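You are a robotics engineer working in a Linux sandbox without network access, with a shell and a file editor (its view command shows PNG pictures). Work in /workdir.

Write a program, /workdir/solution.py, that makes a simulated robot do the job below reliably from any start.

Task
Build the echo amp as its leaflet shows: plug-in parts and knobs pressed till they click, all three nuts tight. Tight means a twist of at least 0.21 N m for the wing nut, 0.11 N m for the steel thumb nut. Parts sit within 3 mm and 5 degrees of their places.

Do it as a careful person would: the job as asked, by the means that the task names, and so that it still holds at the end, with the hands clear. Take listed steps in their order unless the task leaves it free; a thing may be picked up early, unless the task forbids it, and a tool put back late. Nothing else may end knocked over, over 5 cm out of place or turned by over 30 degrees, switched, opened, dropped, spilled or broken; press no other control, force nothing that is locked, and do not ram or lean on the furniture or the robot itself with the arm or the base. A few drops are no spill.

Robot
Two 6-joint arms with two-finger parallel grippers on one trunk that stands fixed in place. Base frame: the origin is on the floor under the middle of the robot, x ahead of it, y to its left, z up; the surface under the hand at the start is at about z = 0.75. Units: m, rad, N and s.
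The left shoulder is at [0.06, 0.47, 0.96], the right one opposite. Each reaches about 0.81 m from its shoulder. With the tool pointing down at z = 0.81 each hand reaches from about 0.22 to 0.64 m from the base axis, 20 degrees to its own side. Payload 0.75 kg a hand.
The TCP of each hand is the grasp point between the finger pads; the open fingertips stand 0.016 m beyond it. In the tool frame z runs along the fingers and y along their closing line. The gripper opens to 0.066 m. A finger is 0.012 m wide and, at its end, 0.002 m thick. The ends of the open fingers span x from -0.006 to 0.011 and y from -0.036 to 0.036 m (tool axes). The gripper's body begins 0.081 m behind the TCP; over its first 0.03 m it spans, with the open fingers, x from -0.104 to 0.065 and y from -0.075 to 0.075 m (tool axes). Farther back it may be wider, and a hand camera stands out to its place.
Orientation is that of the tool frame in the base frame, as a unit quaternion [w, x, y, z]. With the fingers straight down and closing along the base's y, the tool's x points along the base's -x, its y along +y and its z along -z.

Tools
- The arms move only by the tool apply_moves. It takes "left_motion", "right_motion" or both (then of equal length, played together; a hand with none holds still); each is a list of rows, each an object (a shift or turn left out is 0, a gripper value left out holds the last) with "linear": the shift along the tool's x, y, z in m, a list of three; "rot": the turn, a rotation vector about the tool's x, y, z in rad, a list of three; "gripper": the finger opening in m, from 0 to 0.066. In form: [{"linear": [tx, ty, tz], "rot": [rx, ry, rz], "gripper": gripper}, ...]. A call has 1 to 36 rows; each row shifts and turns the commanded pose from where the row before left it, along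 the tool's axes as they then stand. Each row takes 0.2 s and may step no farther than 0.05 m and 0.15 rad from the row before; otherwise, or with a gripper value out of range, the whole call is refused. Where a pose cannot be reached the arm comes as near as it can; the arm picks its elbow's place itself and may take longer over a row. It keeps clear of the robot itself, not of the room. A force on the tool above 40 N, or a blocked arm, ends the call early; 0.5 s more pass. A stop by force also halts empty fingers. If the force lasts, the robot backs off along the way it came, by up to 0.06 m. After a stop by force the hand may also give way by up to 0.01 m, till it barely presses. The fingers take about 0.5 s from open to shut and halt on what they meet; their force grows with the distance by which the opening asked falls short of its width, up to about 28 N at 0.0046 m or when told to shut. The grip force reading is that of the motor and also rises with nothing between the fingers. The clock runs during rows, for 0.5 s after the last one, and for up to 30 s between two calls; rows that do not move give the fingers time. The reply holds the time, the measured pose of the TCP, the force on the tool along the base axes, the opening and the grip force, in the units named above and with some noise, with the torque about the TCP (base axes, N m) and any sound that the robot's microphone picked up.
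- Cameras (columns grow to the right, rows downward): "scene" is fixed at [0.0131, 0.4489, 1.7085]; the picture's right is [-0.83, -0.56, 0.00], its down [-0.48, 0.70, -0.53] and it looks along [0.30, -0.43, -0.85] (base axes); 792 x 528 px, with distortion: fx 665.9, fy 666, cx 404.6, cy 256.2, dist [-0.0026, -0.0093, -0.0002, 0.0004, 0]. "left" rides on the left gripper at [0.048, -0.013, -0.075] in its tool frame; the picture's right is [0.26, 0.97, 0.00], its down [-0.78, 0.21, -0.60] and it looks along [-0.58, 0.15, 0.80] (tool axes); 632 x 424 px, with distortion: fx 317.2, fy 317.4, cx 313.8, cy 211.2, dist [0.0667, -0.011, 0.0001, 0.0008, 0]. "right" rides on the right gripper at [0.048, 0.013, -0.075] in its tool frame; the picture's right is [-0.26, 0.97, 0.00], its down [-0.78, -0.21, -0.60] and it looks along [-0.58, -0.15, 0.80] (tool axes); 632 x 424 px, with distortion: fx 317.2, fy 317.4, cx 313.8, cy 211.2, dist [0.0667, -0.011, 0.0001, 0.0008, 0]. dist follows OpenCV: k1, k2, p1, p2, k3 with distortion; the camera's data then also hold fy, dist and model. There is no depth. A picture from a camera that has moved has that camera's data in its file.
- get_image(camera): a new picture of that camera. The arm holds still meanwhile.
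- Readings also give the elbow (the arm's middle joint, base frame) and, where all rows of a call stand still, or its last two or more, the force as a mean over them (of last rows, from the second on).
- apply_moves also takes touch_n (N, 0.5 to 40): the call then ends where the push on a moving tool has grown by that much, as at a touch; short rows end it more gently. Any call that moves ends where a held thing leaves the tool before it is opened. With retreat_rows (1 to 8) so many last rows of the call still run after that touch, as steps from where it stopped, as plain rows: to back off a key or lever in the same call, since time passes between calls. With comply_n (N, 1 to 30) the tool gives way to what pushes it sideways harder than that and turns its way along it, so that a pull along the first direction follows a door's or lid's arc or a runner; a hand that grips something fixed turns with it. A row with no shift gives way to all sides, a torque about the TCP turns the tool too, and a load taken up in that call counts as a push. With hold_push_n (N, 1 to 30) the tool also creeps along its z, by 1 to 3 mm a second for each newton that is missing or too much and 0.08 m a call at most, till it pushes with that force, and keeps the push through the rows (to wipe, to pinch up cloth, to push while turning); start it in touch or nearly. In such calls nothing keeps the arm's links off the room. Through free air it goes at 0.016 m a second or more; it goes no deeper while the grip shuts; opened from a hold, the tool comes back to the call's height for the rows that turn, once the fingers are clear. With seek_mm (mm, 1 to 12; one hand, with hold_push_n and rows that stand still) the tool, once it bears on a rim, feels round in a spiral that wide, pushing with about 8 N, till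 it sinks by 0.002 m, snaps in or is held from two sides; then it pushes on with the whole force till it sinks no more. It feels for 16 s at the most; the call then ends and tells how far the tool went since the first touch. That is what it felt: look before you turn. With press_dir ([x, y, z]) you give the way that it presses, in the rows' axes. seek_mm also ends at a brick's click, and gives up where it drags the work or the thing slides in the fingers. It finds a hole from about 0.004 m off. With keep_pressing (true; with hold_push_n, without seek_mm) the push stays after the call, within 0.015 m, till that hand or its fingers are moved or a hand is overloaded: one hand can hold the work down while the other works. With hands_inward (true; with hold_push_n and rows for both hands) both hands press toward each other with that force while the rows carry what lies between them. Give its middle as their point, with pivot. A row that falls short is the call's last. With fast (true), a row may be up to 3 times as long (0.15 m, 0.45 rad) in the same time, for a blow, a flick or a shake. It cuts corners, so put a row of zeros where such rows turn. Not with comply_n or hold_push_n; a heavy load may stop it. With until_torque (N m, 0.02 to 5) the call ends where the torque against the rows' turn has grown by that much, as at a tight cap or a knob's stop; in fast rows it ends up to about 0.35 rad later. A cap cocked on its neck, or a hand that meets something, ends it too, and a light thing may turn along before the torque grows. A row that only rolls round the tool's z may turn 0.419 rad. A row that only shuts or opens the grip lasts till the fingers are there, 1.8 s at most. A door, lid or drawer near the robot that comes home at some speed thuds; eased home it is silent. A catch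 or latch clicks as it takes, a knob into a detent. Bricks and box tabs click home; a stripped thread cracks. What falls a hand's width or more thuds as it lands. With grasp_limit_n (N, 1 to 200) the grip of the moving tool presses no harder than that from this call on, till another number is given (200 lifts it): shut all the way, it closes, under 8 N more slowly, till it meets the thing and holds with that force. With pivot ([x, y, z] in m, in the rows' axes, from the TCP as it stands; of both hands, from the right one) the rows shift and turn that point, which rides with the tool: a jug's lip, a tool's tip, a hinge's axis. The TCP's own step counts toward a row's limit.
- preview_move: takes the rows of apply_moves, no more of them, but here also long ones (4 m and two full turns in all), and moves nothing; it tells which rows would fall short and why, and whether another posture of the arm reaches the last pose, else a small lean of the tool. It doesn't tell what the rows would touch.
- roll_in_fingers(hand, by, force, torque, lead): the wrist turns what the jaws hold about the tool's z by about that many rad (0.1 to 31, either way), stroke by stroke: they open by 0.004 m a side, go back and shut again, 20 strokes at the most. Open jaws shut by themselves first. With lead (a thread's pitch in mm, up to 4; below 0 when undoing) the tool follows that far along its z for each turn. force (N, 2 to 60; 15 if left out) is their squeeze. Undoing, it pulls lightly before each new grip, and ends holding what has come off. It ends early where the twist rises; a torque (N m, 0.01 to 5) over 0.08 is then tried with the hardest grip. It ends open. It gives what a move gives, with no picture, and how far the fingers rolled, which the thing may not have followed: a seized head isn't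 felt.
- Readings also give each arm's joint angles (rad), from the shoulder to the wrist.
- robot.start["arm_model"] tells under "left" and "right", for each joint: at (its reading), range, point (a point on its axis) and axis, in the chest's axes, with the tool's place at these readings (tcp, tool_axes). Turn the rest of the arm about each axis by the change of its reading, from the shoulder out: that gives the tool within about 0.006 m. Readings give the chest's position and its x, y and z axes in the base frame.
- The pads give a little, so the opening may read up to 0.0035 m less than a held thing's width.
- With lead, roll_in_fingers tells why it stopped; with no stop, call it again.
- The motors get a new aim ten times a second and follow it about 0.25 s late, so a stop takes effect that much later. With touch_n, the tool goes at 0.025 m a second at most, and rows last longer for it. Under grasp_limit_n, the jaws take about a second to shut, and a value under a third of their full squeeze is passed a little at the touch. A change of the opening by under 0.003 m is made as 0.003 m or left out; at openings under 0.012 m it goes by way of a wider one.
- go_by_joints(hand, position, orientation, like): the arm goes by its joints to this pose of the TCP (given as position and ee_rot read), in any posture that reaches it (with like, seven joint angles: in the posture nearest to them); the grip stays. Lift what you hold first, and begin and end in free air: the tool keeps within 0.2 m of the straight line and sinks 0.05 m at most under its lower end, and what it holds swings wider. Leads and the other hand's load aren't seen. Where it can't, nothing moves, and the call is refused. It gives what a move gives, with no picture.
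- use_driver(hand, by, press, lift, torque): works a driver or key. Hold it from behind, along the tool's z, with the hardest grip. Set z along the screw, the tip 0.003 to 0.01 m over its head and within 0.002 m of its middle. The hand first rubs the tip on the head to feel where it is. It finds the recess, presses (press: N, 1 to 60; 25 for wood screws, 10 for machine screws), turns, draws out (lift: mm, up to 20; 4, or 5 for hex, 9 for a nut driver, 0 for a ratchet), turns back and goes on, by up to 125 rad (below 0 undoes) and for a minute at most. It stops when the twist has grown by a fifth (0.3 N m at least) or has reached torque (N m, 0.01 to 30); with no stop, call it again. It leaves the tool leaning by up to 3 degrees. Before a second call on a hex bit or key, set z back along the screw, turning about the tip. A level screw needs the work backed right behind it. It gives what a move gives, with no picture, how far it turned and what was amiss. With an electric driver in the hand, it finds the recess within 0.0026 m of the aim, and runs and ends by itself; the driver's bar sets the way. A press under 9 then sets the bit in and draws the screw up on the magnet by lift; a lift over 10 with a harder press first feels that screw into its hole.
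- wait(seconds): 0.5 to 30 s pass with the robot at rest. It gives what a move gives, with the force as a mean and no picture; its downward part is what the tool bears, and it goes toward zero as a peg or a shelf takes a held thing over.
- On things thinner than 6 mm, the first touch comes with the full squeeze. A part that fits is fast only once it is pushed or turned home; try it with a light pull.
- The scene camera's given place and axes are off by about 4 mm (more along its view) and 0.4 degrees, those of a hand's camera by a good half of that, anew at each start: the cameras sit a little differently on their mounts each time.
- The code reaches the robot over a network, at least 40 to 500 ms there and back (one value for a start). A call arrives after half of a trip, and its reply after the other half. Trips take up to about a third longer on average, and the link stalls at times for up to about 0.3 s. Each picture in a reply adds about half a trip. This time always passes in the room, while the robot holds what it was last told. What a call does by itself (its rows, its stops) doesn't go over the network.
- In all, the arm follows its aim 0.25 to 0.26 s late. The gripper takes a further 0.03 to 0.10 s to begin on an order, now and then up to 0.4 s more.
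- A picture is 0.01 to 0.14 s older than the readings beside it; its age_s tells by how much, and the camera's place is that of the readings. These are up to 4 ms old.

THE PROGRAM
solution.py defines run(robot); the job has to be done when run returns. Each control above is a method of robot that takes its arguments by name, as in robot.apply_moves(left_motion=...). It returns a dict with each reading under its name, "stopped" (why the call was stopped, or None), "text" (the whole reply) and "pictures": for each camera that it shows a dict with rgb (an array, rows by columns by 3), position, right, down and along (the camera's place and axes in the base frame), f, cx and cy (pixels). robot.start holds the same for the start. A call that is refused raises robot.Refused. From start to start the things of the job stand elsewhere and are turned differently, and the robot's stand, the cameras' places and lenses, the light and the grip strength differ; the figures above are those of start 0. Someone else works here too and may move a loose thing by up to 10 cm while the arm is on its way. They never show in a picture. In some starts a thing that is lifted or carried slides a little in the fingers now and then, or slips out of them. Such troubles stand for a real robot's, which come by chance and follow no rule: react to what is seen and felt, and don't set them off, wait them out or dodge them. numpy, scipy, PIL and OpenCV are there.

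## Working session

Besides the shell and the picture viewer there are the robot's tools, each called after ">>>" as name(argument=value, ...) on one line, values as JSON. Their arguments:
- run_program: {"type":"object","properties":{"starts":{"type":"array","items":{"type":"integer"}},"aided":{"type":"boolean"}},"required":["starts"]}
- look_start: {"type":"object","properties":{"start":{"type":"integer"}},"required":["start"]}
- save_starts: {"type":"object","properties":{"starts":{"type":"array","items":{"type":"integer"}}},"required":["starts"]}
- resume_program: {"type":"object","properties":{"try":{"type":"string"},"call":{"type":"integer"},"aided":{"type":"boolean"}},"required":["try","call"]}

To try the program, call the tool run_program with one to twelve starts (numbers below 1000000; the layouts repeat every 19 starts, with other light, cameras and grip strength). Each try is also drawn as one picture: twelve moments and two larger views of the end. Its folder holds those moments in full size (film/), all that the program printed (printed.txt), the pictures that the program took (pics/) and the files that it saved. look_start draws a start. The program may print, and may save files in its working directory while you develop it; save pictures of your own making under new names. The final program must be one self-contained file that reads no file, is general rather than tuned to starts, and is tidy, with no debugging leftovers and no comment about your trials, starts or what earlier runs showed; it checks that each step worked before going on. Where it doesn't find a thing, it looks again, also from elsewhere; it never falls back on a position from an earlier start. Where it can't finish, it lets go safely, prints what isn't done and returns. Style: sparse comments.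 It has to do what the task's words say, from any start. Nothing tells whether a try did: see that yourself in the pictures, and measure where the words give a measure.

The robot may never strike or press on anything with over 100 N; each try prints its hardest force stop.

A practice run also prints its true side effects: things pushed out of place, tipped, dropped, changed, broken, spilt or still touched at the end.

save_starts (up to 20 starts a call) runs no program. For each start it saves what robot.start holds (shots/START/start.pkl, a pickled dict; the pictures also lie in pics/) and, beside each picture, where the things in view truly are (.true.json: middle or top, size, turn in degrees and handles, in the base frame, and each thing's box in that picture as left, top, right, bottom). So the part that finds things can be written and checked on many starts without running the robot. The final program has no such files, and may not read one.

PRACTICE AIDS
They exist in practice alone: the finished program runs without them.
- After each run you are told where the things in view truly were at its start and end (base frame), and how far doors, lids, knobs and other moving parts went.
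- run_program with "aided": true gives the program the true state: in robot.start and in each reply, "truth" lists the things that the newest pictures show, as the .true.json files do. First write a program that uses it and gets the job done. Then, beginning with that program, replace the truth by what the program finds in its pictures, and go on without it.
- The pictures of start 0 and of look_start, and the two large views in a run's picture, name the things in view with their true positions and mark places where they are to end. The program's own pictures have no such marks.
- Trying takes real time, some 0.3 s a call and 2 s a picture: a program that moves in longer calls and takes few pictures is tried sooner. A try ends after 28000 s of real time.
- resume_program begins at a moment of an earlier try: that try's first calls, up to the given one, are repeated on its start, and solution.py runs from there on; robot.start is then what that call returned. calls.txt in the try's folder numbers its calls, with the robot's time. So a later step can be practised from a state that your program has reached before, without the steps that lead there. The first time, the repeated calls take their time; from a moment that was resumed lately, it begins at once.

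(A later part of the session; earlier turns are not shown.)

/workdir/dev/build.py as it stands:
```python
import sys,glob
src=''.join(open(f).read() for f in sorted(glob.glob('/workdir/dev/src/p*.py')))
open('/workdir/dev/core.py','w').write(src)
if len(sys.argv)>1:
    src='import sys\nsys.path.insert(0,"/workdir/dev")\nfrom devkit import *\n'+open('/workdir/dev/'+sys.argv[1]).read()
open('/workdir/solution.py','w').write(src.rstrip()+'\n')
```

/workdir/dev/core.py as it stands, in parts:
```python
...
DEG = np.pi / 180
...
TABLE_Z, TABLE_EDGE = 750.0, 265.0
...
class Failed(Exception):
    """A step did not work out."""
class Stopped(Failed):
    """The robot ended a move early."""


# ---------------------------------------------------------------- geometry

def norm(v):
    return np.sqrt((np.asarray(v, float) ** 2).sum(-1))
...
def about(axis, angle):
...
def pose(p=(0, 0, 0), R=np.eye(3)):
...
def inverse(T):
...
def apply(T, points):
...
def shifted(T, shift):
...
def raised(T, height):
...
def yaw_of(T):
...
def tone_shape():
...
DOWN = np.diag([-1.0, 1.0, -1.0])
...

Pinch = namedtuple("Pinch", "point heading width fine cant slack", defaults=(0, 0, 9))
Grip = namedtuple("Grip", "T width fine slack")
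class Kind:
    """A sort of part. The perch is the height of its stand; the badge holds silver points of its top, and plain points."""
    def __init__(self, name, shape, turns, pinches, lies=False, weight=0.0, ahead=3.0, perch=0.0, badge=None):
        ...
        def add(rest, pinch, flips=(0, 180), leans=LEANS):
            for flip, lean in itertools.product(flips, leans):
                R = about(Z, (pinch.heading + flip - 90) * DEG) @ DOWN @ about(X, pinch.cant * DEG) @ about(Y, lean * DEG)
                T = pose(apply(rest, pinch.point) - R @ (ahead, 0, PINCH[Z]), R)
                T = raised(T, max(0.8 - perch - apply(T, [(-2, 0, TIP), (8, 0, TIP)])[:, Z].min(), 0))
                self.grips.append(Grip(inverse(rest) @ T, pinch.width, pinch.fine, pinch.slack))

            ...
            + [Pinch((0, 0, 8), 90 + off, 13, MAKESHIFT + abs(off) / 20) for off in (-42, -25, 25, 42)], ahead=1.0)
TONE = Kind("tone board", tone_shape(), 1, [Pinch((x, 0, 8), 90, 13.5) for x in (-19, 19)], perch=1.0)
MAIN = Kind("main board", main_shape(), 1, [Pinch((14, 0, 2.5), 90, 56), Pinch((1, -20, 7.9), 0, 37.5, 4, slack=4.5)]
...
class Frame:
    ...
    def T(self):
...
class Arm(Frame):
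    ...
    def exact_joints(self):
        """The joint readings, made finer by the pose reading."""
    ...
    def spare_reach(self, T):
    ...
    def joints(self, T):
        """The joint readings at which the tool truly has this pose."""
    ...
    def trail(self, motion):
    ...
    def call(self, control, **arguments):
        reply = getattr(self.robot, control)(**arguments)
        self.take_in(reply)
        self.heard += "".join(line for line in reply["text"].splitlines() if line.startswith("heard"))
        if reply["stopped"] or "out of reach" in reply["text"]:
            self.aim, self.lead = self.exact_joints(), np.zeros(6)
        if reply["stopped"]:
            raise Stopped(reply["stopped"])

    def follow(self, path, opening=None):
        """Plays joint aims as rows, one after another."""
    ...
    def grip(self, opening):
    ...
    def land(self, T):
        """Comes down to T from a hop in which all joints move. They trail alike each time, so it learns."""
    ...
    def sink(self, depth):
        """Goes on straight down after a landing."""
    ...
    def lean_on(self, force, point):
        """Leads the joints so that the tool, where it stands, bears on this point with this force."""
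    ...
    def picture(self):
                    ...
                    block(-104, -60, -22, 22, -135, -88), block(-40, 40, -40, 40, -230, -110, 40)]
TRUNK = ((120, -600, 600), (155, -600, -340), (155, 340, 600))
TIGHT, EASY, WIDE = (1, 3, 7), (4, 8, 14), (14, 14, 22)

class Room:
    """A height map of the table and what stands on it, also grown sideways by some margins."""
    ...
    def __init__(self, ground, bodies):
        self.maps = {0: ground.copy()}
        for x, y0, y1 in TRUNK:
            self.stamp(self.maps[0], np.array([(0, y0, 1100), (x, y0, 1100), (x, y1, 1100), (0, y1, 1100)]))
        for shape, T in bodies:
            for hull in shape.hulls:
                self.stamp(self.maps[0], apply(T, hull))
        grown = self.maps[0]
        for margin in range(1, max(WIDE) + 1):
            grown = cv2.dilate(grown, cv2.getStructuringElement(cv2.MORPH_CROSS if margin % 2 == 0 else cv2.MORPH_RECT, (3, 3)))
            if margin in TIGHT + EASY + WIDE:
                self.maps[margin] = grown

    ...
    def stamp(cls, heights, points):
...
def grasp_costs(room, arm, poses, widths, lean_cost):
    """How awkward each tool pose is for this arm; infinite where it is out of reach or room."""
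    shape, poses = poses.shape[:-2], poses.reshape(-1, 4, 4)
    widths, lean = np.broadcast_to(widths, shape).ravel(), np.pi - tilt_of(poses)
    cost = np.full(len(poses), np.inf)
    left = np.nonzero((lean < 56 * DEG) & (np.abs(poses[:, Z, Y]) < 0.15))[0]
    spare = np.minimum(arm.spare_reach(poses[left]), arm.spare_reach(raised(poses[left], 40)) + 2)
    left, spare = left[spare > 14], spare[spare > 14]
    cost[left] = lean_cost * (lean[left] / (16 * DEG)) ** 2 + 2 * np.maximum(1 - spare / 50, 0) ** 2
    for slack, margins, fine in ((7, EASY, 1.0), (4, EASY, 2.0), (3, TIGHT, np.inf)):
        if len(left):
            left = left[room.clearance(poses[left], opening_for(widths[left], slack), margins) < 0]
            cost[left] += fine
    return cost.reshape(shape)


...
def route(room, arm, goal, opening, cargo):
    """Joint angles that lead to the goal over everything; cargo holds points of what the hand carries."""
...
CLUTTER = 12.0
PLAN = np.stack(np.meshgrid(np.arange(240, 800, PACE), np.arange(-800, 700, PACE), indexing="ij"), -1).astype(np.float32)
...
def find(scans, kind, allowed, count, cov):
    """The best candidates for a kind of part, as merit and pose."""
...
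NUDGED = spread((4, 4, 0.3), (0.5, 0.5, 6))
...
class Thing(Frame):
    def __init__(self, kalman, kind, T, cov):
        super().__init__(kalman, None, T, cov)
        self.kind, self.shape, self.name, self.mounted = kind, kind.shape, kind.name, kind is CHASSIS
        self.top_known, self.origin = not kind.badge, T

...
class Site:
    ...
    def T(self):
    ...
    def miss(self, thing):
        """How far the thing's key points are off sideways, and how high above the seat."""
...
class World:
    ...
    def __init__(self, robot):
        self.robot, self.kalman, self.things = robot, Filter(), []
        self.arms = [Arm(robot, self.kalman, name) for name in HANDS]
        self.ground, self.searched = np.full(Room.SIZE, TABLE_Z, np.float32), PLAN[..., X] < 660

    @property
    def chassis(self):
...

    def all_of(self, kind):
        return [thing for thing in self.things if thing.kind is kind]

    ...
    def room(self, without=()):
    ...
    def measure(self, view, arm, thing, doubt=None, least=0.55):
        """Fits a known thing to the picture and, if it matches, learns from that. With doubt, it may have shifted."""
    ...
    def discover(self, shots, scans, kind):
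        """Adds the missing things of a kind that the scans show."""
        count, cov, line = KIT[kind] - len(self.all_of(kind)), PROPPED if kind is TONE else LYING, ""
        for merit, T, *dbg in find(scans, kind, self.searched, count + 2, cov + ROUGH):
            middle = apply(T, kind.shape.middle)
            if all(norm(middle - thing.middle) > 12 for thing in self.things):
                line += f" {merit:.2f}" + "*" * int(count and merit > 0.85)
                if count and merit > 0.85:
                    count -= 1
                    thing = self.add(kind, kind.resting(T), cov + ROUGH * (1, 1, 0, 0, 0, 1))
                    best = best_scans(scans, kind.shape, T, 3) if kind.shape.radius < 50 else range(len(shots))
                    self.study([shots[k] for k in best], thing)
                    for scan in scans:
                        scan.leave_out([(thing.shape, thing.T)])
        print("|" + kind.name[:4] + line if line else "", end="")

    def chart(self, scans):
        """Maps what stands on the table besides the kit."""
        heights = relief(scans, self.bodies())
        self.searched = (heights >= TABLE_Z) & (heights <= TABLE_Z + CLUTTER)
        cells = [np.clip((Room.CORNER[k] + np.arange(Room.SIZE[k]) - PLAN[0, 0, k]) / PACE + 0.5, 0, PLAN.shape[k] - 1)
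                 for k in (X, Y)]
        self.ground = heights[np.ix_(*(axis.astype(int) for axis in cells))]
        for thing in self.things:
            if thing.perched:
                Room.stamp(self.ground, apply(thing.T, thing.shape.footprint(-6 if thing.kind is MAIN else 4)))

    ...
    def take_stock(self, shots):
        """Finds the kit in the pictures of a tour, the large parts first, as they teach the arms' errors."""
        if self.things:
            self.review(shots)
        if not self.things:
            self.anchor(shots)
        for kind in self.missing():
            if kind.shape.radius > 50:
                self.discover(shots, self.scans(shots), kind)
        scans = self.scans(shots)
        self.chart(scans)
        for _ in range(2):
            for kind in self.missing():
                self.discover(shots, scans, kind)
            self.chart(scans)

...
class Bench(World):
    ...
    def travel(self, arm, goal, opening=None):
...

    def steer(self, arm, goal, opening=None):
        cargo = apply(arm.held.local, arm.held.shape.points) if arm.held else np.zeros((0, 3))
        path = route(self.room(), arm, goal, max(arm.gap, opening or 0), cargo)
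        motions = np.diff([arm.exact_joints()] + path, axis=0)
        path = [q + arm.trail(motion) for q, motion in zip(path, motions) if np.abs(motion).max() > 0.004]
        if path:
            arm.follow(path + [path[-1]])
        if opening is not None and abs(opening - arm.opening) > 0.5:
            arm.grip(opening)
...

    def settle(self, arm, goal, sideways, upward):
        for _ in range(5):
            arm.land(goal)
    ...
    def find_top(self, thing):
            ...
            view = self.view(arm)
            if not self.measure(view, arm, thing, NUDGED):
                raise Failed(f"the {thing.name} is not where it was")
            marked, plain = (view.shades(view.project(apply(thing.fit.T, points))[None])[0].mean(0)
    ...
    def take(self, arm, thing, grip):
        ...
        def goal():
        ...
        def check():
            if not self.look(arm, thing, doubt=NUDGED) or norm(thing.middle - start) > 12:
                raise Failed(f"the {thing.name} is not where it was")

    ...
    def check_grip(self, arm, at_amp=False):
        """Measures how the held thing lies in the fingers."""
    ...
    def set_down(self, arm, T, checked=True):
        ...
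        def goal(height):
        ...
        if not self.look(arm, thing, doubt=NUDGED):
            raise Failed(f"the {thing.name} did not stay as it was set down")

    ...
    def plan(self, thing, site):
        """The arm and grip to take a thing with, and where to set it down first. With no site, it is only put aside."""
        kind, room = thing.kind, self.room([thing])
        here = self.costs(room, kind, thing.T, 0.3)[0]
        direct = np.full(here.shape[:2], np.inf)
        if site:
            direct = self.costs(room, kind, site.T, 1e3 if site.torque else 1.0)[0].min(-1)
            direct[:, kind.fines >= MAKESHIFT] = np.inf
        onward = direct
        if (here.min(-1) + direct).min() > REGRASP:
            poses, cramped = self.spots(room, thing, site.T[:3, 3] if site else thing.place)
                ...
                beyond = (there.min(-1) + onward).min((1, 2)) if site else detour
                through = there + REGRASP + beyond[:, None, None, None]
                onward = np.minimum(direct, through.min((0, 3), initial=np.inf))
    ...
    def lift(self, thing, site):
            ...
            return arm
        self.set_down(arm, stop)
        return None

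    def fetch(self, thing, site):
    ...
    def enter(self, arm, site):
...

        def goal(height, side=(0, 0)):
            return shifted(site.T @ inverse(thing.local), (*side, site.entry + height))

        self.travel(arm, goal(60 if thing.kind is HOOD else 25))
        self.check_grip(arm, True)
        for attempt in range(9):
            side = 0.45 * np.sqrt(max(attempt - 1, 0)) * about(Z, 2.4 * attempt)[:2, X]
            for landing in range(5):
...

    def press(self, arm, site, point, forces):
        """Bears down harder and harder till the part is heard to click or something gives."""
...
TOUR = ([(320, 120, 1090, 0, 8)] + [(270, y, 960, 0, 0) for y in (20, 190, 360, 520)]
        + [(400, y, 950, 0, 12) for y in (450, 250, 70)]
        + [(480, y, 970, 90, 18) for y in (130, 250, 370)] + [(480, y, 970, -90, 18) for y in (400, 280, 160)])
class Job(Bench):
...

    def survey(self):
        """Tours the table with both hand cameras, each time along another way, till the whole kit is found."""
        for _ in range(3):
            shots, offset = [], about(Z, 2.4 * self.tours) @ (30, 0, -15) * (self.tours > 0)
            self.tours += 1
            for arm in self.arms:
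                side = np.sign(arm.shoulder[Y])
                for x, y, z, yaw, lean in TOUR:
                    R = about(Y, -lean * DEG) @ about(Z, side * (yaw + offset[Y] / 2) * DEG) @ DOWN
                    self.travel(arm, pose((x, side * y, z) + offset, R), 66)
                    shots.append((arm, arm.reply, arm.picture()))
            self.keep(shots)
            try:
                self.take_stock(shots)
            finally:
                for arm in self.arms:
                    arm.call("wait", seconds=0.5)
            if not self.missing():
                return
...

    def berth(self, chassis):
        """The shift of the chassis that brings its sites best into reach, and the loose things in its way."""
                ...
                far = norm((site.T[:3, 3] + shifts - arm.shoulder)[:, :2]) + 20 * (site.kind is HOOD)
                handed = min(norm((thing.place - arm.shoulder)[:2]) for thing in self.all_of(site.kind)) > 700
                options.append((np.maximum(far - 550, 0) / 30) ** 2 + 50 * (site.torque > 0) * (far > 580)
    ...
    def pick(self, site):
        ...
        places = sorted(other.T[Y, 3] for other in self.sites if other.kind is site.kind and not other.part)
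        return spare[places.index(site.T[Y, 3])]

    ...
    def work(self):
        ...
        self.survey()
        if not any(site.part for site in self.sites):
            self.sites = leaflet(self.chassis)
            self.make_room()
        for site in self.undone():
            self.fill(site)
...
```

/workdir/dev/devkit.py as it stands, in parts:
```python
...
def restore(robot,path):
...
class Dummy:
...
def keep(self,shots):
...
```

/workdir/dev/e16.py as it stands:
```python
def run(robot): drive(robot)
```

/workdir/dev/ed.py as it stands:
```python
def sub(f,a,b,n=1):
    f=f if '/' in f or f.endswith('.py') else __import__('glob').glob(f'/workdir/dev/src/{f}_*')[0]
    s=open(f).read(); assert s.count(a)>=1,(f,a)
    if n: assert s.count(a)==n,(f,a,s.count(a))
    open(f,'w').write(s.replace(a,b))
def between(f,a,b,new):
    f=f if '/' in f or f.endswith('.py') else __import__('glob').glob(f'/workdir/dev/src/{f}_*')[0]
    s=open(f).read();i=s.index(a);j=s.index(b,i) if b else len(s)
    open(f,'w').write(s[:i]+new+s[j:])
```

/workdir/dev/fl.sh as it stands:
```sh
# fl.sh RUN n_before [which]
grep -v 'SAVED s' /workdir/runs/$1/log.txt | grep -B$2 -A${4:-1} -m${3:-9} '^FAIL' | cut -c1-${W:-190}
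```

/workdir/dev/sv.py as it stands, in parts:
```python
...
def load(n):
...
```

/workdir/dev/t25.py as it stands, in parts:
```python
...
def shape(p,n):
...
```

```bash
cd /workdir/dev
cat > /tmp/p.py <<'E'
from ed import *
# tone grips
sub('p2','Pinch = namedtuple("Pinch", "point heading width fine cant slack", defaults=(0, 0, 9))','Pinch = namedtuple("Pinch", "point heading width fine cant slack floor", defaults=(0, 0, 9, None))')
sub('p2','''                T = raised(T, max(0.8 - perch - apply(T, [(-2, 0, TIP), (8, 0, TIP)])[:, Z].min(), 0))
''','''                T = raised(T, max((pinch.floor or 0.8 - perch) - apply(T, [(-2, 0, TIP), (8, 0, TIP)])[:, Z].min(), 0))
''')
sub('p2','''TONE = Kind("tone board", tone_shape(), 1, [Pinch((x, 0, 8), 90, 13.5) for x in (-19, 19)], perch=1.0)''',
'''TONE = Kind("tone board", tone_shape(), 1, [Pinch((x, 0, 9.5), 90, 13.5, slack=5, floor=4.3) for x in (-19, 19)]
            + [Pinch((x, -1.5, 9.5), 0, 13.5, abs(x) / 19, slack=4.5, floor=4.3) for x, _ in SHAFTS], perch=1.0)''')
# trunk
sub('p6','TRUNK = ((120, -600, 600), (155, -600, -340), (155, 340, 600))\n','BODY_CORNERS = BODY_POINTS[ConvexHull(BODY_POINTS).vertices]\nTRUNK_X = 150\n')
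sub('p6','''        for x, y0, y1 in TRUNK:
            self.stamp(self.maps[0], np.array([(0, y0, 1100), (x, y0, 1100), (x, y1, 1100), (0, y1, 1100)]))
''','''        self.maps[0][:TRUNK_X - self.CORNER[X]] = 1100
''')
sub('p6','''    spare = np.minimum(arm.spare_reach(poses[left])''','''    left = left[(poses[left, X, :3] @ BODY_CORNERS.T).min(1) + poses[left, X, 3] > TRUNK_X + 25]
    spare = np.minimum(arm.spare_reach(poses[left])''')
# planner
sub('p8','self.top_known, self.origin = not kind.badge, T','self.top_known, self.origin, self.regrasps = not kind.badge, T, 0')
sub('p9','''        kind, room = thing.kind, self.room([thing])
        here =''','''        kind, room, toll = thing.kind, self.room([thing]), REGRASP * (1 + thing.regrasps / 2)
        here =''')
sub('p9','1e3 if site.torque else 1.0)[0].min(-1)','1e3 if site.torque else 2.0)[0].min(-1)')
sub('p9','if (here.min(-1) + direct).min() > REGRASP:','if (here.min(-1) + direct).min() > toll:')
sub('p9','through = there + REGRASP + beyond','through = there + toll + beyond')
sub('p9','''        self.set_down(arm, stop)
        return None''','''        self.set_down(arm, stop)
        thing.regrasps += 1
        return None''')
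E
python3 /tmp/p.py 2>&1 || (cp /tmp/p.py ./_p.py; python3 _p.py); cat t18.py; W=170 bash fl.sh 052_start13 14 2 3
```

```text
Traceback (most recent call last):
  File "/tmp/p.py", line 1, in <module>
    from ed import *
ModuleNotFoundError: No module named 'ed'
from t11 import *
from sheet import sheet,lab
def draw(b,room=None,extra=()):
    m=(room or b.room()).maps[0];im=np.full(m.shape+(3,),255,np.uint8);im[m<750]=170
    k=m>750;im[k]=cv2.applyColorMap(np.clip((m[k]-750)*2.5+20,0,255).astype(np.uint8),cv2.COLORMAP_JET)[:,0]
    for pts in extra: cv2.polylines(im,[(pts[:,:2]-Room.CORNER)[:,::-1].round().astype(np.int32)],True,(0,0,0),2)
    return cv2.resize(im[100:700,150:1600][::-1,::-1],None,fx=.4,fy=.4,interpolation=cv2.INTER_AREA)
def dump(b,f):
    for t in b.things: t.fit=None
    with open(f,'wb') as f: p=P(f);p.robot=b.robot;p.dump(b)
if __name__=='__main__':
  for n in sys.argv[1:]:
    b,shots,truth=prep(n);t0=time.time();b.take_stock(shots)
    print('\n  ',n,chk(b,truth,[CHASSIS,*KIT]),len(b.things),round(time.time()-t0));dump(b,f'/tmp/all{n}.state')
   berth [0. 0. 0.] 17.8 stay 17.8 []
===== 2 ring transformer
PLAN ring transformer left grip 0 56 tilt 0 at [305. 286. 750.] stop (array([340.,  70., 750.]), 0) cost 4.5 0.1s
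  v17 l|ring  0.85/100 0.4 0.1
  v18 l|ring  0.88/104 0.3 0.1
  v19 l|ring  0.86/104 0.6 0.2
  v20 l|ring  0.77/95 0.1 0.1
  v21 l|ring  0.86/100 0.3 0.1
PLAN ring transformer right grip 1 56 tilt 8 at [340.  70. 750.] stop None cost 0.7 0.0s
  v22 r|ring  0.92/77 0.8 0.1
  v23 r|ring  0.86/84 0.5 0.1
  v24 r|ring  0.55/61 1.7 2.0
    #192 ap t=240.1 stopped in row 5 (right hand): the force on the tool passed its limit at 40 N (the reading []

FAIL Stopped('stopped in row 5 (right hand): the force on the tool passed its limit at 40 N (the readings are from after the stop); the commanded pose is now the measured
SAVED f1 call 192 t 240.1
Setback: stopped in row 5 (right hand): the force on the tool passed its limit at 40 N (the readings are from after the stop); the commanded pose is now the measured one.
  v25 r|ring  0.87/88 2.5 0.2
--
   enter 4 1 [ 0.85 22.8 ] [ 0.68 18.67] [ 0.7 -0.6  5. ]
  v41 l|chass 0.80/173 0.7 0.3|clamp 0.72/82 0.0 0.0
   stuck [ 2.28 20.94] [-2.6  5.3  7.9]
   enter 5 1 [ 1.03 23.41] [ 2.71 20.86] [-2.9  5.5 10.1]
  v42 l|chass 0.83/187 0.1 0.0|clamp 0.65/73 0.0 0.0
   stuck [ 1.41 20.97] [-0.1 -0.7  6.3]
   enter 6 0 [ 0.75 22.55] [ 1.44 20.97] [ 0.5 -0.2 10.4]
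  v43 l|chass 0.82/174 0.2 0.0|clamp 0.64/73 0.0 0.0
   stuck [ 2.57 20.88] [-0.1  0.7  7.6]
   enter 7 1 [ 1.36 23.09] [ 2.69 20.89] [ 0.2  1.9 10.7]
  v44 l|chass 0.81/178 0.1 0.0|clamp 0.68/78 0.0 0.0
   stuck [ 2.3 20.7] [0.2 0.  6.6]
   enter 8 1 [ 0.65 23.03] [ 2.25 20.7 ] [-3.8  5.9  9.1]

FAIL Failed('the clamp disc does not go in') enter:2001 < insert:2019 < fill:2204 < work:2225
SAVED f2 call 376 t 439.8
Setback: the clamp disc does not go in.
  v45 l|clamp 0.83/120 2.0 0.3
```

```bash
cd /workdir/dev; cat > _p.py <<'E'
from ed import *
between('p9','''        for attempt in range(9):
            side =''','''    def press(''','''        bias = np.zeros(3)
        for attempt in range(10):
            side = 0.45 * np.sqrt(max(attempt - 1, 0)) * about(Z, 2.4 * attempt)[:, X]
            for landing in range(5):
                arm.land(goal(3, side + bias))
                if not landing:
                    self.check_grip(arm, True)
                off = apply(thing.T, site.keys) - apply(goal(3, side + bias) @ thing.local, site.keys)
                if norm(off[:, :2]).max() < site.play * (1 + landing / 5):
                    break
            before = site.miss(thing)
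            arm.sink(site.miss(thing)[1] - site.entry + 4.5)
            for force, depth in ((3, -np.inf), (3, 0.8)):
                if depth < site.entry - site.miss(thing)[1] < 2.2:
                    print("   stuck", np.round(site.miss(thing), 2), arm.force)
                    arm.go(arm.aim + arm.lean_on(-force * UP, thing.place))
            print("   enter", attempt, landing, np.round(before, 2), np.round(site.miss(thing), 2), bias.round(1), arm.force)
            if site.entry - site.miss(thing)[1] > 2.2:
                return
            if site.entry - site.miss(thing)[1] < 0.8:
                bias = np.clip(bias + 0.5 * (site.T[:3, 3] + side - thing.place) * (1, 1, 0), -2, 2)
        raise Failed(f"the {thing.name} does not go in")

''')
sub('p9','''        def goal(height, side=(0, 0)):
            return shifted(site.T @ inverse(thing.local), (*side, site.entry + height))
''','''        def goal(height, side=0):
            return shifted(site.T @ inverse(thing.local), side + (site.entry + height) * UP)
''')
sub('p9','''            for force, depth in ((3, -np.inf), (3, 0.8)):
                if depth < site.entry - site.miss(thing)[1] < 2.2:
                    print("   stuck", np.round(site.miss(thing), 2), arm.force)
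                    arm.go(arm.aim + arm.lean_on(-force * UP, thing.place))
''','''            for depth in (-np.inf, 0.8):
                if depth < site.entry - site.miss(thing)[1] < 2.2:
                    print("   stuck", np.round(site.miss(thing), 2), arm.force)
                    arm.go(arm.aim + arm.lean_on(-3 * UP, thing.place))
''')
between('p9','    def steer(','    def settle(','''    def steer(self, arm, goal, opening=None, again=True):
        """Moves over everything to a pose. Near full stretch, friction alone may stop the arm; then it goes on once."""
        cargo = apply(arm.held.local, arm.held.shape.points) if arm.held else np.zeros((0, 3))
        path = route(self.room(), arm, goal, max(arm.gap, opening or 0), cargo)
        motions = np.diff([arm.exact_joints()] + path, axis=0)
        path = [q + arm.trail(motion) for q, motion in zip(path, motions) if np.abs(motion).max() > 0.004]
        try:
            arm.follow(path + path[-1:])
        except Overloaded:
            if not again or arm.spare_reach(arm.T) > 50:
                raise
            self.steer(arm, goal, opening, False)
        if opening is not None and abs(opening - arm.opening) > 0.5:
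            arm.grip(opening)
        arm.lead = np.zeros(6)

''')
sub('p1','''    """The robot ended a move early."""
''','''    """The robot ended a move early."""


class Overloaded(Stopped):
    """The robot ended a move at its force limit."""
''')
sub('p5','''            raise Stopped(reply["stopped"])''','''            raise (Overloaded if "force" in reply["stopped"] else Stopped)(reply["stopped"])''')
E
python3 _p.py; grep -h "stopped in\|left the tool" ../runs/05[12]*/log.txt | cut -c1-200 | sort | uniq | head -20; python3 - <<'E'
import pickle,glob
for f in sorted(glob.glob('/workdir/runs/05[12]*/joints.log')):
    with open(f,'rb') as h:
        while True:
            try: d=pickle.load(h)
            except EOFError: break
            if d['stop']: print(f.split('/')[3],d['t'],d['held'],d['T'][:3,3].round(),d['stop'][:200])
E
```

```text
    #123 go t=219.7 stopped (left hand): the held thing left the tool; the commanded pose is now the measured  []
    #192 ap t=240.1 stopped in row 5 (right hand): the force on the tool passed its limit at 40 N (the reading []
    #446 ap t=519.0 stopped in row 24 (right hand): the held thing left the tool; the commanded pose is now th []
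    #770 ap t=905.8 stopped in row 1 (right hand): the held thing left the tool; the commanded pose is now the []
FAIL Stopped('stopped in row 1 (right hand): the held thing left the tool; the commanded pose is now the measured one') call:990 < follow:1007 < steer:1724 < travel:1711 < enter:1982 < insert:2019 < f
FAIL Stopped('stopped in row 24 (right hand): the held thing left the tool; the commanded pose is now the measured one') call:990 < follow:1007 < steer:1724 < travel:1711 < enter:1982 < insert:2019 < 
FAIL Stopped('stopped in row 5 (right hand): the force on the tool passed its limit at 40 N (the readings are from after the stop); the commanded pose is now the measured one') call:990 < follow:1007 
Setback: stopped in row 1 (right hand): the held thing left the tool; the commanded pose is now the measured one.
Setback: stopped in row 24 (right hand): the held thing left the tool; the commanded pose is now the measured one.
Setback: stopped in row 5 (right hand): the force on the tool passed its limit at 40 N (the readings are from after the stop); the commanded pose is now the measured one.
051_start5 1114.7 None [370.  16. 817.] stopped (right hand): the force on the tool passed its limit at 40 N (the readings are from after the stop); the commanded pose is now the measured one
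051_start5 1239.8 None [371.  16. 816.] stopped (right hand): the force on the tool passed its limit at 40 N (the readings are from after the stop); the commanded pose is now the measured one
051_start5 1363.6 None [371.  16. 816.] stopped (right hand): the force on the tool passed its limit at 40 N (the readings are from after the stop); the commanded pose is now the measured one
051_start5 1486.9 None [369.  17. 816.] stopped (right hand): the force on the tool passed its limit at 40 N (the readings are from after the stop); the commanded pose is now the measured one
051_start5 1608.2 None [371.  16. 816.] stopped (right hand): the force on the tool passed its limit at 40 N (the readings are from after the stop); the commanded pose is now the measured one
052_start13 240.1 ring transformer [336.  63. 848.] stopped in row 5 (right hand): the force on the tool passed its limit at 40 N (the readings are from after the stop); the commanded pose is now the measured one
052_start13 905.8 main board [ 506. -327.  801.] stopped in row 1 (right hand): the held thing left the tool; the commanded pose is now the measured one
052_start25 691.1 fuse [ 325. -158.  831.] stopped (right hand): the arm was blocked (hand on the robot's body); the commanded pose is now the measured one
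052_start25 839.6 fuse [ 326. -156.  830.] stopped (right hand): the arm was blocked (hand on the robot's body); the commanded pose is now the measured one
052_start25 985.1 fuse [ 325. -157.  831.] stopped (right hand): the arm was blocked (hand on the robot's body); the commanded pose is now the measured one
052_start25 1130.3 fuse [ 325. -157.  830.] stopped (right hand): the arm was blocked (hand on the robot's body); the commanded pose is now the measured one
052_start25 1274.8 fuse [ 326. -158.  831.] stopped (right hand): the arm was blocked (hand on the robot's body); the commanded pose is now the measured one
052_start28 519.0 tone board [271. -63. 853.] stopped in row 24 (right hand): the held thing left the tool; the commanded pose is now the measured one
052_start36 219.7 ring transformer [305.  13. 798.] stopped (left hand): the held thing left the tool; the commanded pose is now the measured one
```

```bash
cd /workdir/dev; cat > _p.py <<'E'
from ed import *
between('pA','    def survey(self):','    def berth(','''    def survey(self):
        """Tours the table with both hand cameras, each time along another way."""
        shots, offset = [], about(Z, 2.4 * self.tours) @ (30, 0, -15) * (self.tours > 0)
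        self.tours += 1
        for arm in self.arms:
            side = np.sign(arm.shoulder[Y])
            for x, y, z, yaw, lean in TOUR:
                R = about(Y, -lean * DEG) @ about(Z, side * (yaw + offset[Y] / 2) * DEG) @ DOWN
                self.travel(arm, pose((x, side * y, z) + offset, R), 66)
                shots.append((arm, arm.reply, arm.picture()))
        self.keep(shots)
        try:
            self.take_stock(shots)
        finally:
            for arm in self.arms:
                arm.call("wait", seconds=0.5)

''')
sub('pA','''min(norm((thing.place - arm.shoulder)[:2]) for thing in self.all_of(site.kind)) > 700''','''all(norm((thing.place - arm.shoulder)[:2]) > 700 for thing in self.all_of(site.kind))''')
sub('pA','''        return spare[places.index(site.T[Y, 3])]''','''        if not spare:
            raise Failed(f"no {site.kind.name} is in sight")
        return spare[min(places.index(site.T[Y, 3]), len(spare) - 1)]''')
sub('pA','''        if not any(site.part for site in self.sites):
            self.sites''','''        if not any(site.part for site in self.sites):
            if self.missing():
                self.survey()
            self.sites''')
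sub('p8','''        self.ground, self.searched = np.full(Room.SIZE, TABLE_Z, np.float32), PLAN[..., X] < 660
''','''        self.ground, self.searched = np.full(Room.SIZE, TABLE_Z, np.float32), PLAN[..., X] < 660
        self.in_vain = 0
''')
sub('p8','''                line += f" {merit:.2f}" + "*" * int(count and merit > 0.85)
                if count and merit > 0.85:
''','''                line += f" {merit:.2f}" + "*" * int(count and merit > least)
                if count and merit > least:
''')
sub('p8','''        for merit, T, *dbg in find(scans''','''        least = 0.85 if kind.shape.radius > 25 else np.clip(1.07 - 0.07 * self.in_vain, 0.8, 1.0)
        for merit, T, *dbg in find(scans''')
sub('p8','''            self.chart(scans)

    def missing''','''            self.chart(scans)
        self.in_vain = self.in_vain + 1 if self.missing() else 0

    def missing''')
sub('p8','''        self.searched = (heights >= TABLE_Z) & (heights <= TABLE_Z + CLUTTER)''','''        self.searched = (heights >= TABLE_Z) & (heights <= TABLE_Z + CLUTTER) & (PLAN[..., X] > TABLE_EDGE - 10)''')
sub('p8','''    def all_of(self''','''    def lose(self, thing, how):
        """Strikes a loose thing off, so that it is looked for anew."""
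        if not thing.mounted:
            self.things.remove(thing)
        raise Failed(f"the {thing.name} {how}")

    def all_of(self''')
sub('p9','''norm(thing.middle - start) > 12:
                raise Failed(f"the {thing.name} is not where it was")''','''norm(thing.middle - start) > 12:
                self.lose(thing, "is not where it was")''')
sub('p9','''            if not self.measure(view, arm, thing, NUDGED):
                raise Failed(f"the {thing.name} is not where it was")''','''            if not self.measure(view, arm, thing, NUDGED):
                self.lose(thing, "is not where it was")''')
sub('p9','''            raise Failed(f"the {thing.name} did not stay as it was set down")''','''            self.lose(thing, "did not stay as it was set down")''')
E
python3 _p.py; python3 build.py e16.py; ls /tmp/all*.state; grep -h -o "|[a-z]*[ 0-9.*]*" ../runs/05[12]*/log.txt | grep '\*' | awk '{k=$1; for(i=2;i<=NF;i++) if ($i ~ /\*/) {v=$i+0; if(!(k in m)||v<m[k]) m[k]=v}} END{for(k in m) print k,m[k]}'; (python3 t18.py 20 21 22 23 24 26 > /tmp/a.txt 2>&1 &  python3 t18.py 31 32 33 34 35 37 > /tmp/b.txt 2>&1; wait); cat /tmp/a.txt /tmp/b.txt | cut -c1-420
```

```text
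/tmp/all0.state
/tmp/all19.state
/tmp/all20.state
/tmp/all21.state
/tmp/all22.state
/tmp/all23.state
/tmp/all24.state
/tmp/all26.state
/tmp/all31.state
/tmp/all32.state
/tmp/all33.state
/tmp/all34.state
/tmp/all35.state
/tmp/all37.state
|blue 1.02
|thum 0.88
|knob 1.35
|red 1.05
|heat 1.19
|hood 1.51
|fuse 1.04
|capa 1.23
|clam 1.49
|tone 1.13
|rela 1.33
|ring 1.26
|main 1.27
|wing 1.13
|hood 1.53* 0.29 0.20|main 1.41* 0.21 0.01|tone 1.26* 0.16 0.13|ring 1.41* 0.19 0.16|heat 1.46* 0.83 0.71|clam 1.71* 0.70 0.62|blue 1.16* 0.46 0.44|red  1.21* 0.30 0.29|rela 1.59* 0.55 0.22|capa 1.38* 1.29* 0.84 0.72|fuse 1.65*|knob 1.54* 1.53* 1.50* 1.47* 0.88 0.86|wing 1.38* 0.87 0.79|thum 1.32* 1.31* 0.66 0.61
   20  20 63
|hood 1.51* 0.30 0.28|main 1.36* 0.14 0.09|tone 1.21* 0.22 0.14|ring 1.40* 0.18 0.13|heat 1.53* 0.86 0.71|clam 1.67* 0.73 0.37|blue 1.24* 0.55 0.41|red  1.11* 0.34 0.28|rela 1.52* 0.61 0.44|capa 1.35* 1.34* 0.76 0.74|fuse 1.45* 0.29|knob 1.54* 1.51* 1.48* 1.37* 0.87 0.51|wing 1.27* 0.81 0.78|thum 1.24* 1.11* 0.71 0.64
   21  20 62
|hood 1.46* 0.38 0.20|main 1.28* 0.19 0.12|tone 1.20* 0.17 0.17|ring 1.41* 0.17 0.17|heat 1.58* 0.70 0.69|clam 1.55* 0.65 0.59|blue 1.06* 0.34 0.32|red  1.15* 0.30 0.27|rela 1.55* 0.36 0.35|capa 1.38* 1.25* 0.68 0.39|fuse 1.54* 0.24 0.22|knob 1.49* 1.48* 1.43* 1.41* 0.81 0.69|wing 1.22* 0.84 0.79|thum 1.25* 1.19* 0.78 0.59
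   22  20 75
|hood 1.53* 0.55 0.36|main 1.31* 0.18 0.17|tone 1.25* 0.21|ring 1.39* 0.09 0.08|heat 1.65* 0.89 0.84|clam 1.70* 0.76 0.68|blue 1.13* 0.48 0.41|red  1.16* 0.41 0.28|rela 1.41* 0.44 0.22|capa 1.36* 1.30* 0.80 0.77|fuse 1.32* 0.22 0.19|knob 1.57* 1.50* 1.50* 1.45* 0.89 0.72|wing 1.25* 0.91 0.90|thum 1.31* 1.29* 0.85 0.76
   23  capac[-5.  0.  0.]38/-0 20 70
|hood 1.54* 0.33|main 1.40* 0.12 0.07|tone 1.32* 0.20 0.16|ring 1.38* 0.14 0.12|heat 1.47* 0.87 0.77|clam 1.58* 0.74 0.47|blue 1.09* 0.49 0.37|red  1.20* 0.38 0.33|rela 1.57* 0.54 0.23|capa 1.43* 1.25* 0.89 0.71|fuse 1.15*|knob 1.54* 1.52* 1.51* 1.50* 0.81 0.65|wing 1.31* 0.80 0.70|thum 1.25* 1.12* 0.79 0.77
   24  20 60
|hood 1.53* 0.31|main 1.37* 0.33 0.17|tone 1.12* 0.19 0.15|ring 1.34* 0.21 0.13|heat 1.53* 0.81 0.79|clam 1.72* 0.72 0.63|blue 1.20* 0.45 0.37|red  1.12* 0.35 0.34|rela 1.61* 0.45 0.42|capa 1.39* 1.39* 0.66 0.65|fuse 1.59*|knob 1.51* 1.49* 1.48* 1.40* 0.72 0.65|wing 1.13* 0.91 0.75|thum 1.15* 1.14* 0.74 0.68
   26  20 61
|hood 1.55* 0.32|main 1.27* 0.24 0.13|tone 1.22* 0.17 0.16|ring 1.33* 0.12 0.11|heat 1.53* 0.68 0.60|clam 1.63* 0.70 0.63|blue 1.15* 0.45 0.44|red  1.16* 0.28 0.24|rela 1.33* 0.74 0.26|capa 1.33* 1.32* 0.58 0.51|fuse 1.53*|knob 1.51* 1.50* 1.46* 1.45* 0.63 0.46|wing 1.15* 0.79 0.76|thum 1.28* 1.28* 0.71 0.60
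   31  20 71
|hood 1.54* 0.33 0.23|main 1.20* 0.15 0.12|tone 1.17* 0.06|ring 1.43* 0.15 0.13|heat 1.49* 0.89 0.74|clam 1.48* 0.67 0.54|blue 1.09* 0.51 0.43|red  1.06* 0.28 0.27|rela 1.37* 0.41 0.23|capa 1.26* 1.23* 0.56 0.53|fuse 1.32*|knob 1.59* 1.55* 1.52* 1.46* 0.78 0.64|wing 1.39* 0.83 0.81|thum 1.29* 1.25* 0.78 0.60
   32  20 79
|hood 1.53* 0.51 0.35|main 1.26* 0.14 -0.03|tone 1.28* 0.14 0.07|ring 1.43* 0.23 0.10|heat 1.58* 0.97 0.58|clam 1.57* 0.69 0.67|blue 1.10* 0.52 0.45|red  1.13* 0.36 0.26|rela 1.54* 0.66 0.23|capa 1.41* 1.39* 0.58 0.50|fuse 1.60*|knob 1.46* 1.41* 1.38* 1.37* 0.63 0.61|wing 1.25* 0.84 0.80|thum 1.39* 1.30* 0.66 0.53
   33  20 69
|hood 1.52* 0.39 0.32|main 1.36* 0.21 0.20|tone 1.22* 0.19|ring 1.40* 0.10 0.07|heat 1.52* 0.73 0.61|clam 1.39* 0.70 0.61|blue 1.14* 0.62 0.42|red  1.14* 0.31 0.28|rela 1.57* 0.56|capa 1.36* 1.33* 0.77 0.70|fuse 1.59*|knob 1.53* 1.52* 1.50* 1.47* 0.87 0.74|wing 1.35* 0.87 0.77|thum 1.41* 1.24* 0.70 0.56
   34  20 69
|hood 1.51* 0.45 0.20|main 1.32* 0.16 0.14|tone 1.09* 0.19 0.14|ring 1.37* 0.14 0.04|heat 1.63* 0.68 0.64|clam 1.56* 0.60 0.56|blue 1.30* 0.47 0.45|red  1.11* 0.32 0.31|rela 1.55* 0.45 0.24|capa 1.36* 1.35* 0.78 0.73|fuse 1.43*|knob 1.53* 1.47* 1.45* 1.45* 0.73 0.73|wing 1.07* 0.88 0.84|thum 1.35* 1.21* 0.65 0.65
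   35  20 66
|hood 1.50* 0.37|main 1.34* 0.23 0.10|tone 1.32* 0.19 0.17|ring 1.42* 0.11 0.11|heat 1.51* 0.78 0.58|clam 1.50* 0.66 0.63|blue 1.05* 0.53 0.40|red  1.12* 0.40 0.27|rela 1.50* 0.45 0.23|capa 1.39* 1.36* 0.81 0.58|fuse 1.43* 0.02|knob 1.51* 1.47* 1.46* 0.75 0.70 0.69|wing 1.11* 0.94 0.84|thum 1.39* 1.09* 0.76 0.65|knob 1.43* 0.75 0.70
   37  20 64
```

```bash
cd /workdir/dev; cat > _p.py <<'E'
from ed import *
sub('p8','''        least = 0.85 if kind.shape.radius > 25 else np.clip(1.07 - 0.07 * self.in_vain, 0.8, 1.0)
''','''        grey = np.ptp(kind.shape.colour[:3]) < 20
        least = np.clip(1.07 - 0.07 * self.in_vain, 0.8, 1.0 if grey else 0.85)
''')
E
python3 _p.py; python3 build.py e16.py; (python3 t23.py 20 21 22 23 24 26 > /tmp/a.txt 2>&1 &  python3 t23.py 31 32 33 34 35 37 > /tmp/b.txt 2>&1; wait); cat /tmp/a.txt /tmp/b.txt | grep -v '^=====\|^$' | cut -c1-520
```

```text
20 1 [469.  67. 750.]
   berth [-140.  -10.    0.] 11.7 stay 113.8 ['ring transformer', 'thumb nut']
   berth [0. 0. 0.] 7.2 stay 7.2 []
    ring:l0>0 thum:r0>0 haul0.0 |ring l0>0(0) |clam l0>0(0) |wing l0>0(0) |tone r0>0(0) |main r0>0(0) |fuse r32>32 r40>50 r0>0(0) |rela r0>0(0) |capa r40>50 l0>0(0) |capa r0>0 r40>50 l0>0(0) |heat r0>0 r40>50 l0>0(0) |blue r1>0(1) |red  r0>0(0) |hood l0>0(0) |thum r0>0 l8>8 l0>0(0) |thum r0>0(0) |knob l0>0(0) |knob l0>0(0) |knob l0>0(0) |knob l8>8(1)
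21 2 [484.  70. 749.]
   berth [-150.  -20.    0.] 12.8 stay 134.1 ['ring transformer', 'fuse']
   berth [0. 0. 0.] 8.2 stay 8.2 []
    ring:l0>0 fuse:r0>0 haul0.0 |ring l0>0(0) |clam l1>0(0) |wing l0>0(0) |tone r1>0(0) |main r0>0(0) |fuse r40>50 r0>0(0) |rela r0>0(0) |capa r0>0 r40>50 l0>0(0) |capa r40>50 l0>0(0) |heat r0>0 r40>50 r0>0(0) |blue r0>0(0) |red  r0>0(0) |hood l0>0(0) |thum r32>32 l16>16 l0>0(0) |thum r0>0(0) |knob l32>32 l0>0(0) |knob l32>32 l0>0(0) |knob l24>24 l0>0(0) |knob l0>0(0)
22 3 [522.   1. 750.]
   berth [-160.   10.    0.] 8.8 stay 326.0 ['ring transformer', 'capacitor']
   berth [0. 0. 0.] 4.1 stay 4.1 []
    ring:l1>0 capa:r0>0 haul1.7 |ring l0>0(0) |clam l0>0(0) |wing l0>0(0) |tone r0>0(0) |main r8>8(5) |fuse r32>32 r40>50 r0>0(0) |rela r0>0(0) |capa r0>0 r40>50 r8>8(1) |capa r0>0 r40>50 r8>8(1) |heat r0>0 r40>50 r0>0(0) |blue r0>0(0) |red  r0>0(0) |hood l0>0(0) |thum r24>24 l24>24 l0>0(0) |thum r0>0(0) |knob l0>0(0) |knob l0>0(0) |knob l0>0(0) |knob l0>0(1)
23 4 [437. -29. 750.]
   berth [-110.   30.    0.] 6.0 stay 84.7 ['capacitor']
   berth [0. 0. 0.] 3.3 stay 3.3 []
    capa:r0>0 haul0.0 |ring l0>0(0) |clam l1>0(0) |wing l32>32 l0>0(0) |tone r0>0(0) |main r8>8(7) |fuse r0>0 r40>50 r0>0(0) |rela r0>0(0) |capa r0>0 r40>50 r0>0(0) |capa r30>0 r40>50 r0>0(0) |heat r0>0 r40>50 r0>0(0) |blue r0>0(0) |red  r0>0(0) |hood l0>0(0) |thum r24>24 l16>16 l0>0(0) |thum r0>0(0) |knob l0>0(0) |knob l0>0(0) |knob l32>32 l0>0(0) |knob l0>0(0)
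24 5 [457.  68. 750.]
   berth [-130.  -20.    0.] 4.6 stay 99.1 ['ring transformer']
   berth [0. 0. 0.] 1.3 stay 1.3 []
    ring:l0>0 haul0.0 |ring l0>0(0) |clam l0>0(0) |wing l24>24 l0>0(0) |tone r0>0(0) |main r0>0(11) |fuse r0>0 r40>50 r0>0(0) |rela r0>0(0) |capa r48>42 l0>0(0) |capa r0>0 r40>50 l0>0(0) |heat r40>50 r0>0(0) |blue r1>0(0) |red  r0>0(0) |hood l0>0(0) |thum l40>40 l0>0(0) |thum r0>0(0) |knob l0>0(0) |knob l0>0(0) |knob l16>16(2) |knob l24>24 l0>0(0)
26 7 [519.  82. 750.]
   berth [-140.  -70.    0.] 13.0 stay 231.2 ['ring transformer', 'thumb nut']
   berth [0. 0. 0.] 10.3 stay 10.3 []
    ring:l0>0 thum:r0>0 haul0.0 |ring l0>0(0) |clam l0>0(0) |wing l0>0(0) |tone r2>0(0) |main r8>8(4) |fuse r32>32 r40>50 r0>0(0) |rela r0>0(0) |capa r0>0 r40>50 r8>8(1) |capa r48>42 r8>8(1) |heat r16>16 r40>50 r0>0(0) |blue r0>0(0) |red  r1>0(0) |hood l0>0(0) |thum r32>32 l32>32 l0>0(0) |thum r0>0(0) |knob l0>0(0) |knob l0>0(0) |knob l8>8(1) |knob l0>0(1)
31 12 [514.  49. 750.]
   berth [-150.  -10.    0.] 10.4 stay 249.7 ['ring transformer', 'relay']
   berth [0. 0. 0.] 5.8 stay 5.8 []
    ring:l0>0 rela:r0>0 haul0.2 |ring l0>0(0) |clam l0>0(0) |wing l0>0(0) |tone r40>40 r0>0(0) |main r8>8(5) |fuse r0>0 r40>50 r0>0(0) |rela r0>0(0) |capa r48>42 r8>8(2) |capa r48>42 r8>8(1) |heat r32>32 r40>50 r8>8(1) |blue r0>0(1) |red  r0>0(0) |hood l0>0(0) |thum r16>16 l24>24 l0>0(0) |thum r0>0(0) |knob l0>0(0) |knob l0>0(0) |knob l32>32 l0>0(0) |knob l0>0(0)
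32 13 [434. -31. 750.]
   berth [-70. -40.   0.] 23.0 stay 149.2 ['tone board']
   berth [0. 0. 0.] 18.3 stay 18.3 []
    tone:r0>0 haul0.2 |ring l0>0 r0>0(0) |clam l32>32 r0>0(0) |wing l0>0 r0>0(1) |tone r0>0(0) |main r1>0(3) |fuse r0>0 r40>50 r0>0(0) |rela r0>0(0) |capa r48>42 r0>0(0) |capa r0>0 r40>50 r0>0(0) |heat r0>0 r40>50 r0>0(0) |blue r0>0(0) |red  r1>0(0) |hood l32>32(11) |thum r0>0(0) |thum r0>0(0) |knob l8>8(1) |knob l8>8(1) |knob l8>8(1) |knob l0>0(0)
33 14 [417. 113. 749.]
   berth [-10.  20.   0.] 14.4 stay 15.3 []
   berth [0. 0. 0.] 13.4 stay 13.4 []
    haul0.0 |ring l0>0(0) |clam l1>0(0) |wing l0>0(0) |tone r0>0 l24>24 l0>0(0) |main r16>16 r32>32(18) |fuse r0>0 l40>50 l0>0(0) |rela l16>16 l0>0(0) |capa r0>0 l40>50 l0>0(0) |capa r0>0 r40>50 l0>0(0) |heat r8>8 r40>50 l0>0(0) |blue r0>0 l0>0(0) |red  r1>0 l0>0(0) |hood thum:l24>24 l0>0(0) |thum r0>0 l0>0(0) |thum l0>0(0) |knob l16>16(2) |knob l0>0(0) |knob l0>0(0) |knob l0>0(0)
34 15 [424. -50. 750.]
   berth [-90.  10.   0.] 16.5 stay 35.0 ['clamp disc']
   berth [0. 0. 0.] 13.7 stay 13.7 []
    clam:r0>0 haul0.2 |ring l8>8(2) |clam r0>0(0) |wing l32>32 r0>0(0) |tone r0>0(0) |main r0>0(0) |fuse r40>50 r0>0(0) |rela r16>16(2) |capa r0>0 r40>50 r0>0(0) |capa r48>42 r0>0(0) |heat r0>0 r40>50 r0>0(0) |blue r0>0(0) |red  r0>0(0) |hood l8>8(1) |thum r0>0(0) |thum r16>16 l16>16 l0>0(0) |knob l24>24(6) |knob l32>32 l16>16(3) |knob l8>8(1) |knob l0>0(0)
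35 16 [441. -86. 750.]
   berth [-60. -20.   0.] 20.2 stay 80.9 ['ring transformer']
   berth [0. 0. 0.] 17.7 stay 17.7 []
   wing nut [623. 193. 756.] here
     l g36 w13 lean 40 cost inf spare -10 body/tip/shank [-34.   0.  20.]
     l g49 w13 lean 40 cost inf spare -2 body/tip/shank [-34.   0.  20.]
     l g48 w13 lean 40 cost inf spare -4 body/tip/shank [-45.   2.  19.]
     l g33 w13 lean 32 cost inf spare 26 body/tip/shank [-68.   2.  23.]
   site [ 352. -168.  791.]
     r g13 w32 lean 0 cost 0.0 spare 126 body/tip/shank [51. 11. 42.]
     r g13 w32 lean 0 cost 0.0 spare 126 body/tip/shank [80. 11. 42.]
    ring:l8>8 haul0.2 |ring r8>8(1) |clam l0>0 r8>8(1) |wing FAILED!!! |tone r4>0(0) |main r8>8(8) |fuse r40>40 r40>50 r0>0(0) |rela r0>0(0) |capa r0>0 r40>50 r0>0(0) |capa r0>0 r40>50 r0>0(0) |heat r0>0 r40>50 r0>0(0) |blue r0>0(0) |red  r0>0(0) |hood l0>0 l24>24(6) |thum r0>0(0) |thum r0>0(0) |knob l0>0 r0>0(0) |knob l0>0 r0>0(0) |knob l0>0 r0>0(0) |knob l16>16(3)
37 18 [453. 143. 750.]
   berth [-10.  10.   0.] 20.8 stay 21.2 []
   berth [0. 0. 0.] 19.9 stay 19.9 []
    haul0.0 |ring l1>0(0) |clam l0>0(0) |wing l0>0(0) |tone l1>0(0) |main r8>8 l16>16(11) |fuse r16>16 r40>50 l0>0(0) |rela r0>0 l0>0(0) |capa r0>0 r40>50 l0>0(0) |capa r0>0 r40>50 l0>0(0) |heat r0>0 r40>50 l0>0(0) |blue l8>8(1) |red  r1>0 l0>0(0) |hood l0>0(0) |thum r32>32 l0>0(0) |thum r32>32 l0>0(0) |knob l0>0(0) |knob l0>0(0) |knob l0>0(0) |knob l0>0(0)
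```

```bash
cd /workdir/dev; cat > t27.py <<'E'
from t18 import *
b=restore(Dummy(),'/tmp/all35.state')
m=b.room().maps[0]
w=one(b,WING);print(w.T.round(2), yaw_of(w.T)/DEG)
sub=m[380:720,850:1350]
im=np.full(sub.shape+(3,),255,np.uint8);im[sub<750]=170
k=sub>750;im[k]=cv2.applyColorMap(np.clip((sub[k]-750)*1.0+20,0,255).astype(np.uint8),cv2.COLORMAP_JET)[:,0]
cv2.imwrite('/tmp/b.png',cv2.resize(im[::-1,::-1],None,fx=1.6,fy=1.6,interpolation=cv2.INTER_NEAREST))
print(m[480:640:10,1000:1140:10].round())
E
python3 t27.py; ls ../shots/16/pics; python3 - <<'E'
import json,cv2,numpy as np
t=json.load(open('/workdir/shots/16/pics/000_scene.true.json'))
for x in (t if isinstance(t,list) else t['things']):
    print(x['name'],x.get('centre') or x.get('middle') or x.get('top'),x.get('yaw'))
a=cv2.imread('/workdir/shots/16/pics/000_scene.png');b=cv2.imread('/tmp/b.png')
b=cv2.resize(b,(b.shape[1]*528//b.shape[0],528));cv2.imwrite('/tmp/a.png',np.hstack([a,b]))
E
```

```text
[[  0.99  -0.16  -0.   623.35]
 [  0.16   0.99   0.   192.67]
 [  0.    -0.     1.   749.93]
 [  0.     0.     0.     1.  ]] 9.049055983969485
[[ 799.  799.  799.  790.  799.  762.  750.  750.  750.  750.  750.  750.  750.  750.]
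 [ 846.  846.  846.  836.  846.  809.  750.  750.  750.  750.  750.  750.  750.  750.]
 [ 892.  892.  892.  883.  892.  855.  750.  750.  750.  750.  750.  750.  750.  750.]
 [ 939.  939.  939.  929.  939.  902.  750.  750.  750.  763.  750.  750.  750.  750.]
 [ 985.  985.  985.  976.  985.  948.  750.  750.  750.  759.  750.  750.  750.  750.]
 [1032. 1032. 1032. 1022. 1032.  995.  750.  750.  750.  750.  750.  750.  750.  750.]
 [1070. 1070. 1070. 1069. 1070. 1041.  750.  750.  750.  750.  750.  750.  750.  750.]
 [1070. 1070. 1070. 1070. 1070. 1070.  750.  750.  750.  750.  750.  750.  750.  750.]
 [1070. 1070. 1070. 1070. 1070. 1070.  750.  750.  750.  750.  750.  750.  750.  750.]
 [1070. 1070. 1070. 1070. 1070. 1070.  750.  750.  750.  750.  750.  750.  750.  750.]
 [1070. 1070. 1070. 1070. 1070. 1070.  750.  750.  750.  750.  750.  750.  750.  750.]
 [1500. 1500. 1500. 1500. 1500. 1500. 1500. 1500. 1500. 1500. 1500. 1500. 1500. 1500.]
 [1500. 1500. 1500. 1500. 1500. 1500. 1500. 1500. 1500. 1500. 1500. 1500. 1500. 1500.]
 [1500. 1500. 1500. 1500. 1500. 1500. 1500. 1500. 1500. 1500. 1500. 1500. 1500. 1500.]
 [1500. 1500. 1500. 1500. 1500. 1500. 1500. 1500. 1500. 1500. 1500. 1500. 1500. 1500.]
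 [1500. 1500. 1500. 1500. 1500. 1500. 1500. 1500. 1500. 1500. 1500. 1500. 1500. 1500.]]
000_left.json
000_left.png
000_left.true.json
000_right.json
000_right.png
000_right.true.json
000_scene.json
000_scene.png
000_scene.true.json
amplifier chassis [0.439, -0.087, 0.786] 91.0
ring transformer [0.313, -0.043, 0.763] -111.0
clamp disc [0.317, 0.175, 0.754] -107.0
main board [0.516, -0.28, 0.764] -80.0
tone board [0.349, -0.402, 0.777] -89.0
amplifier hood [0.465, 0.14, 0.795] -86.0
wing nut [0.623, 0.191, 0.757] -170.0
capacitor [0.278, -0.155, 0.758] -47.0
capacitor [0.285, -0.36, 0.758] -61.0
heat sink [0.422, -0.425, 0.757] 12.0
relay [0.56, -0.393, 0.758] 52.0
blue player module [0.363, -0.257, 0.769] -102.0
red radio module [0.353, -0.301, 0.769] -102.0
flat fuse [0.608, -0.304, 0.753] 13.0
steel thumb nut [0.363, -0.57, 0.755] -10.0
steel thumb nut [0.512, -0.515, 0.755] -55.0
```

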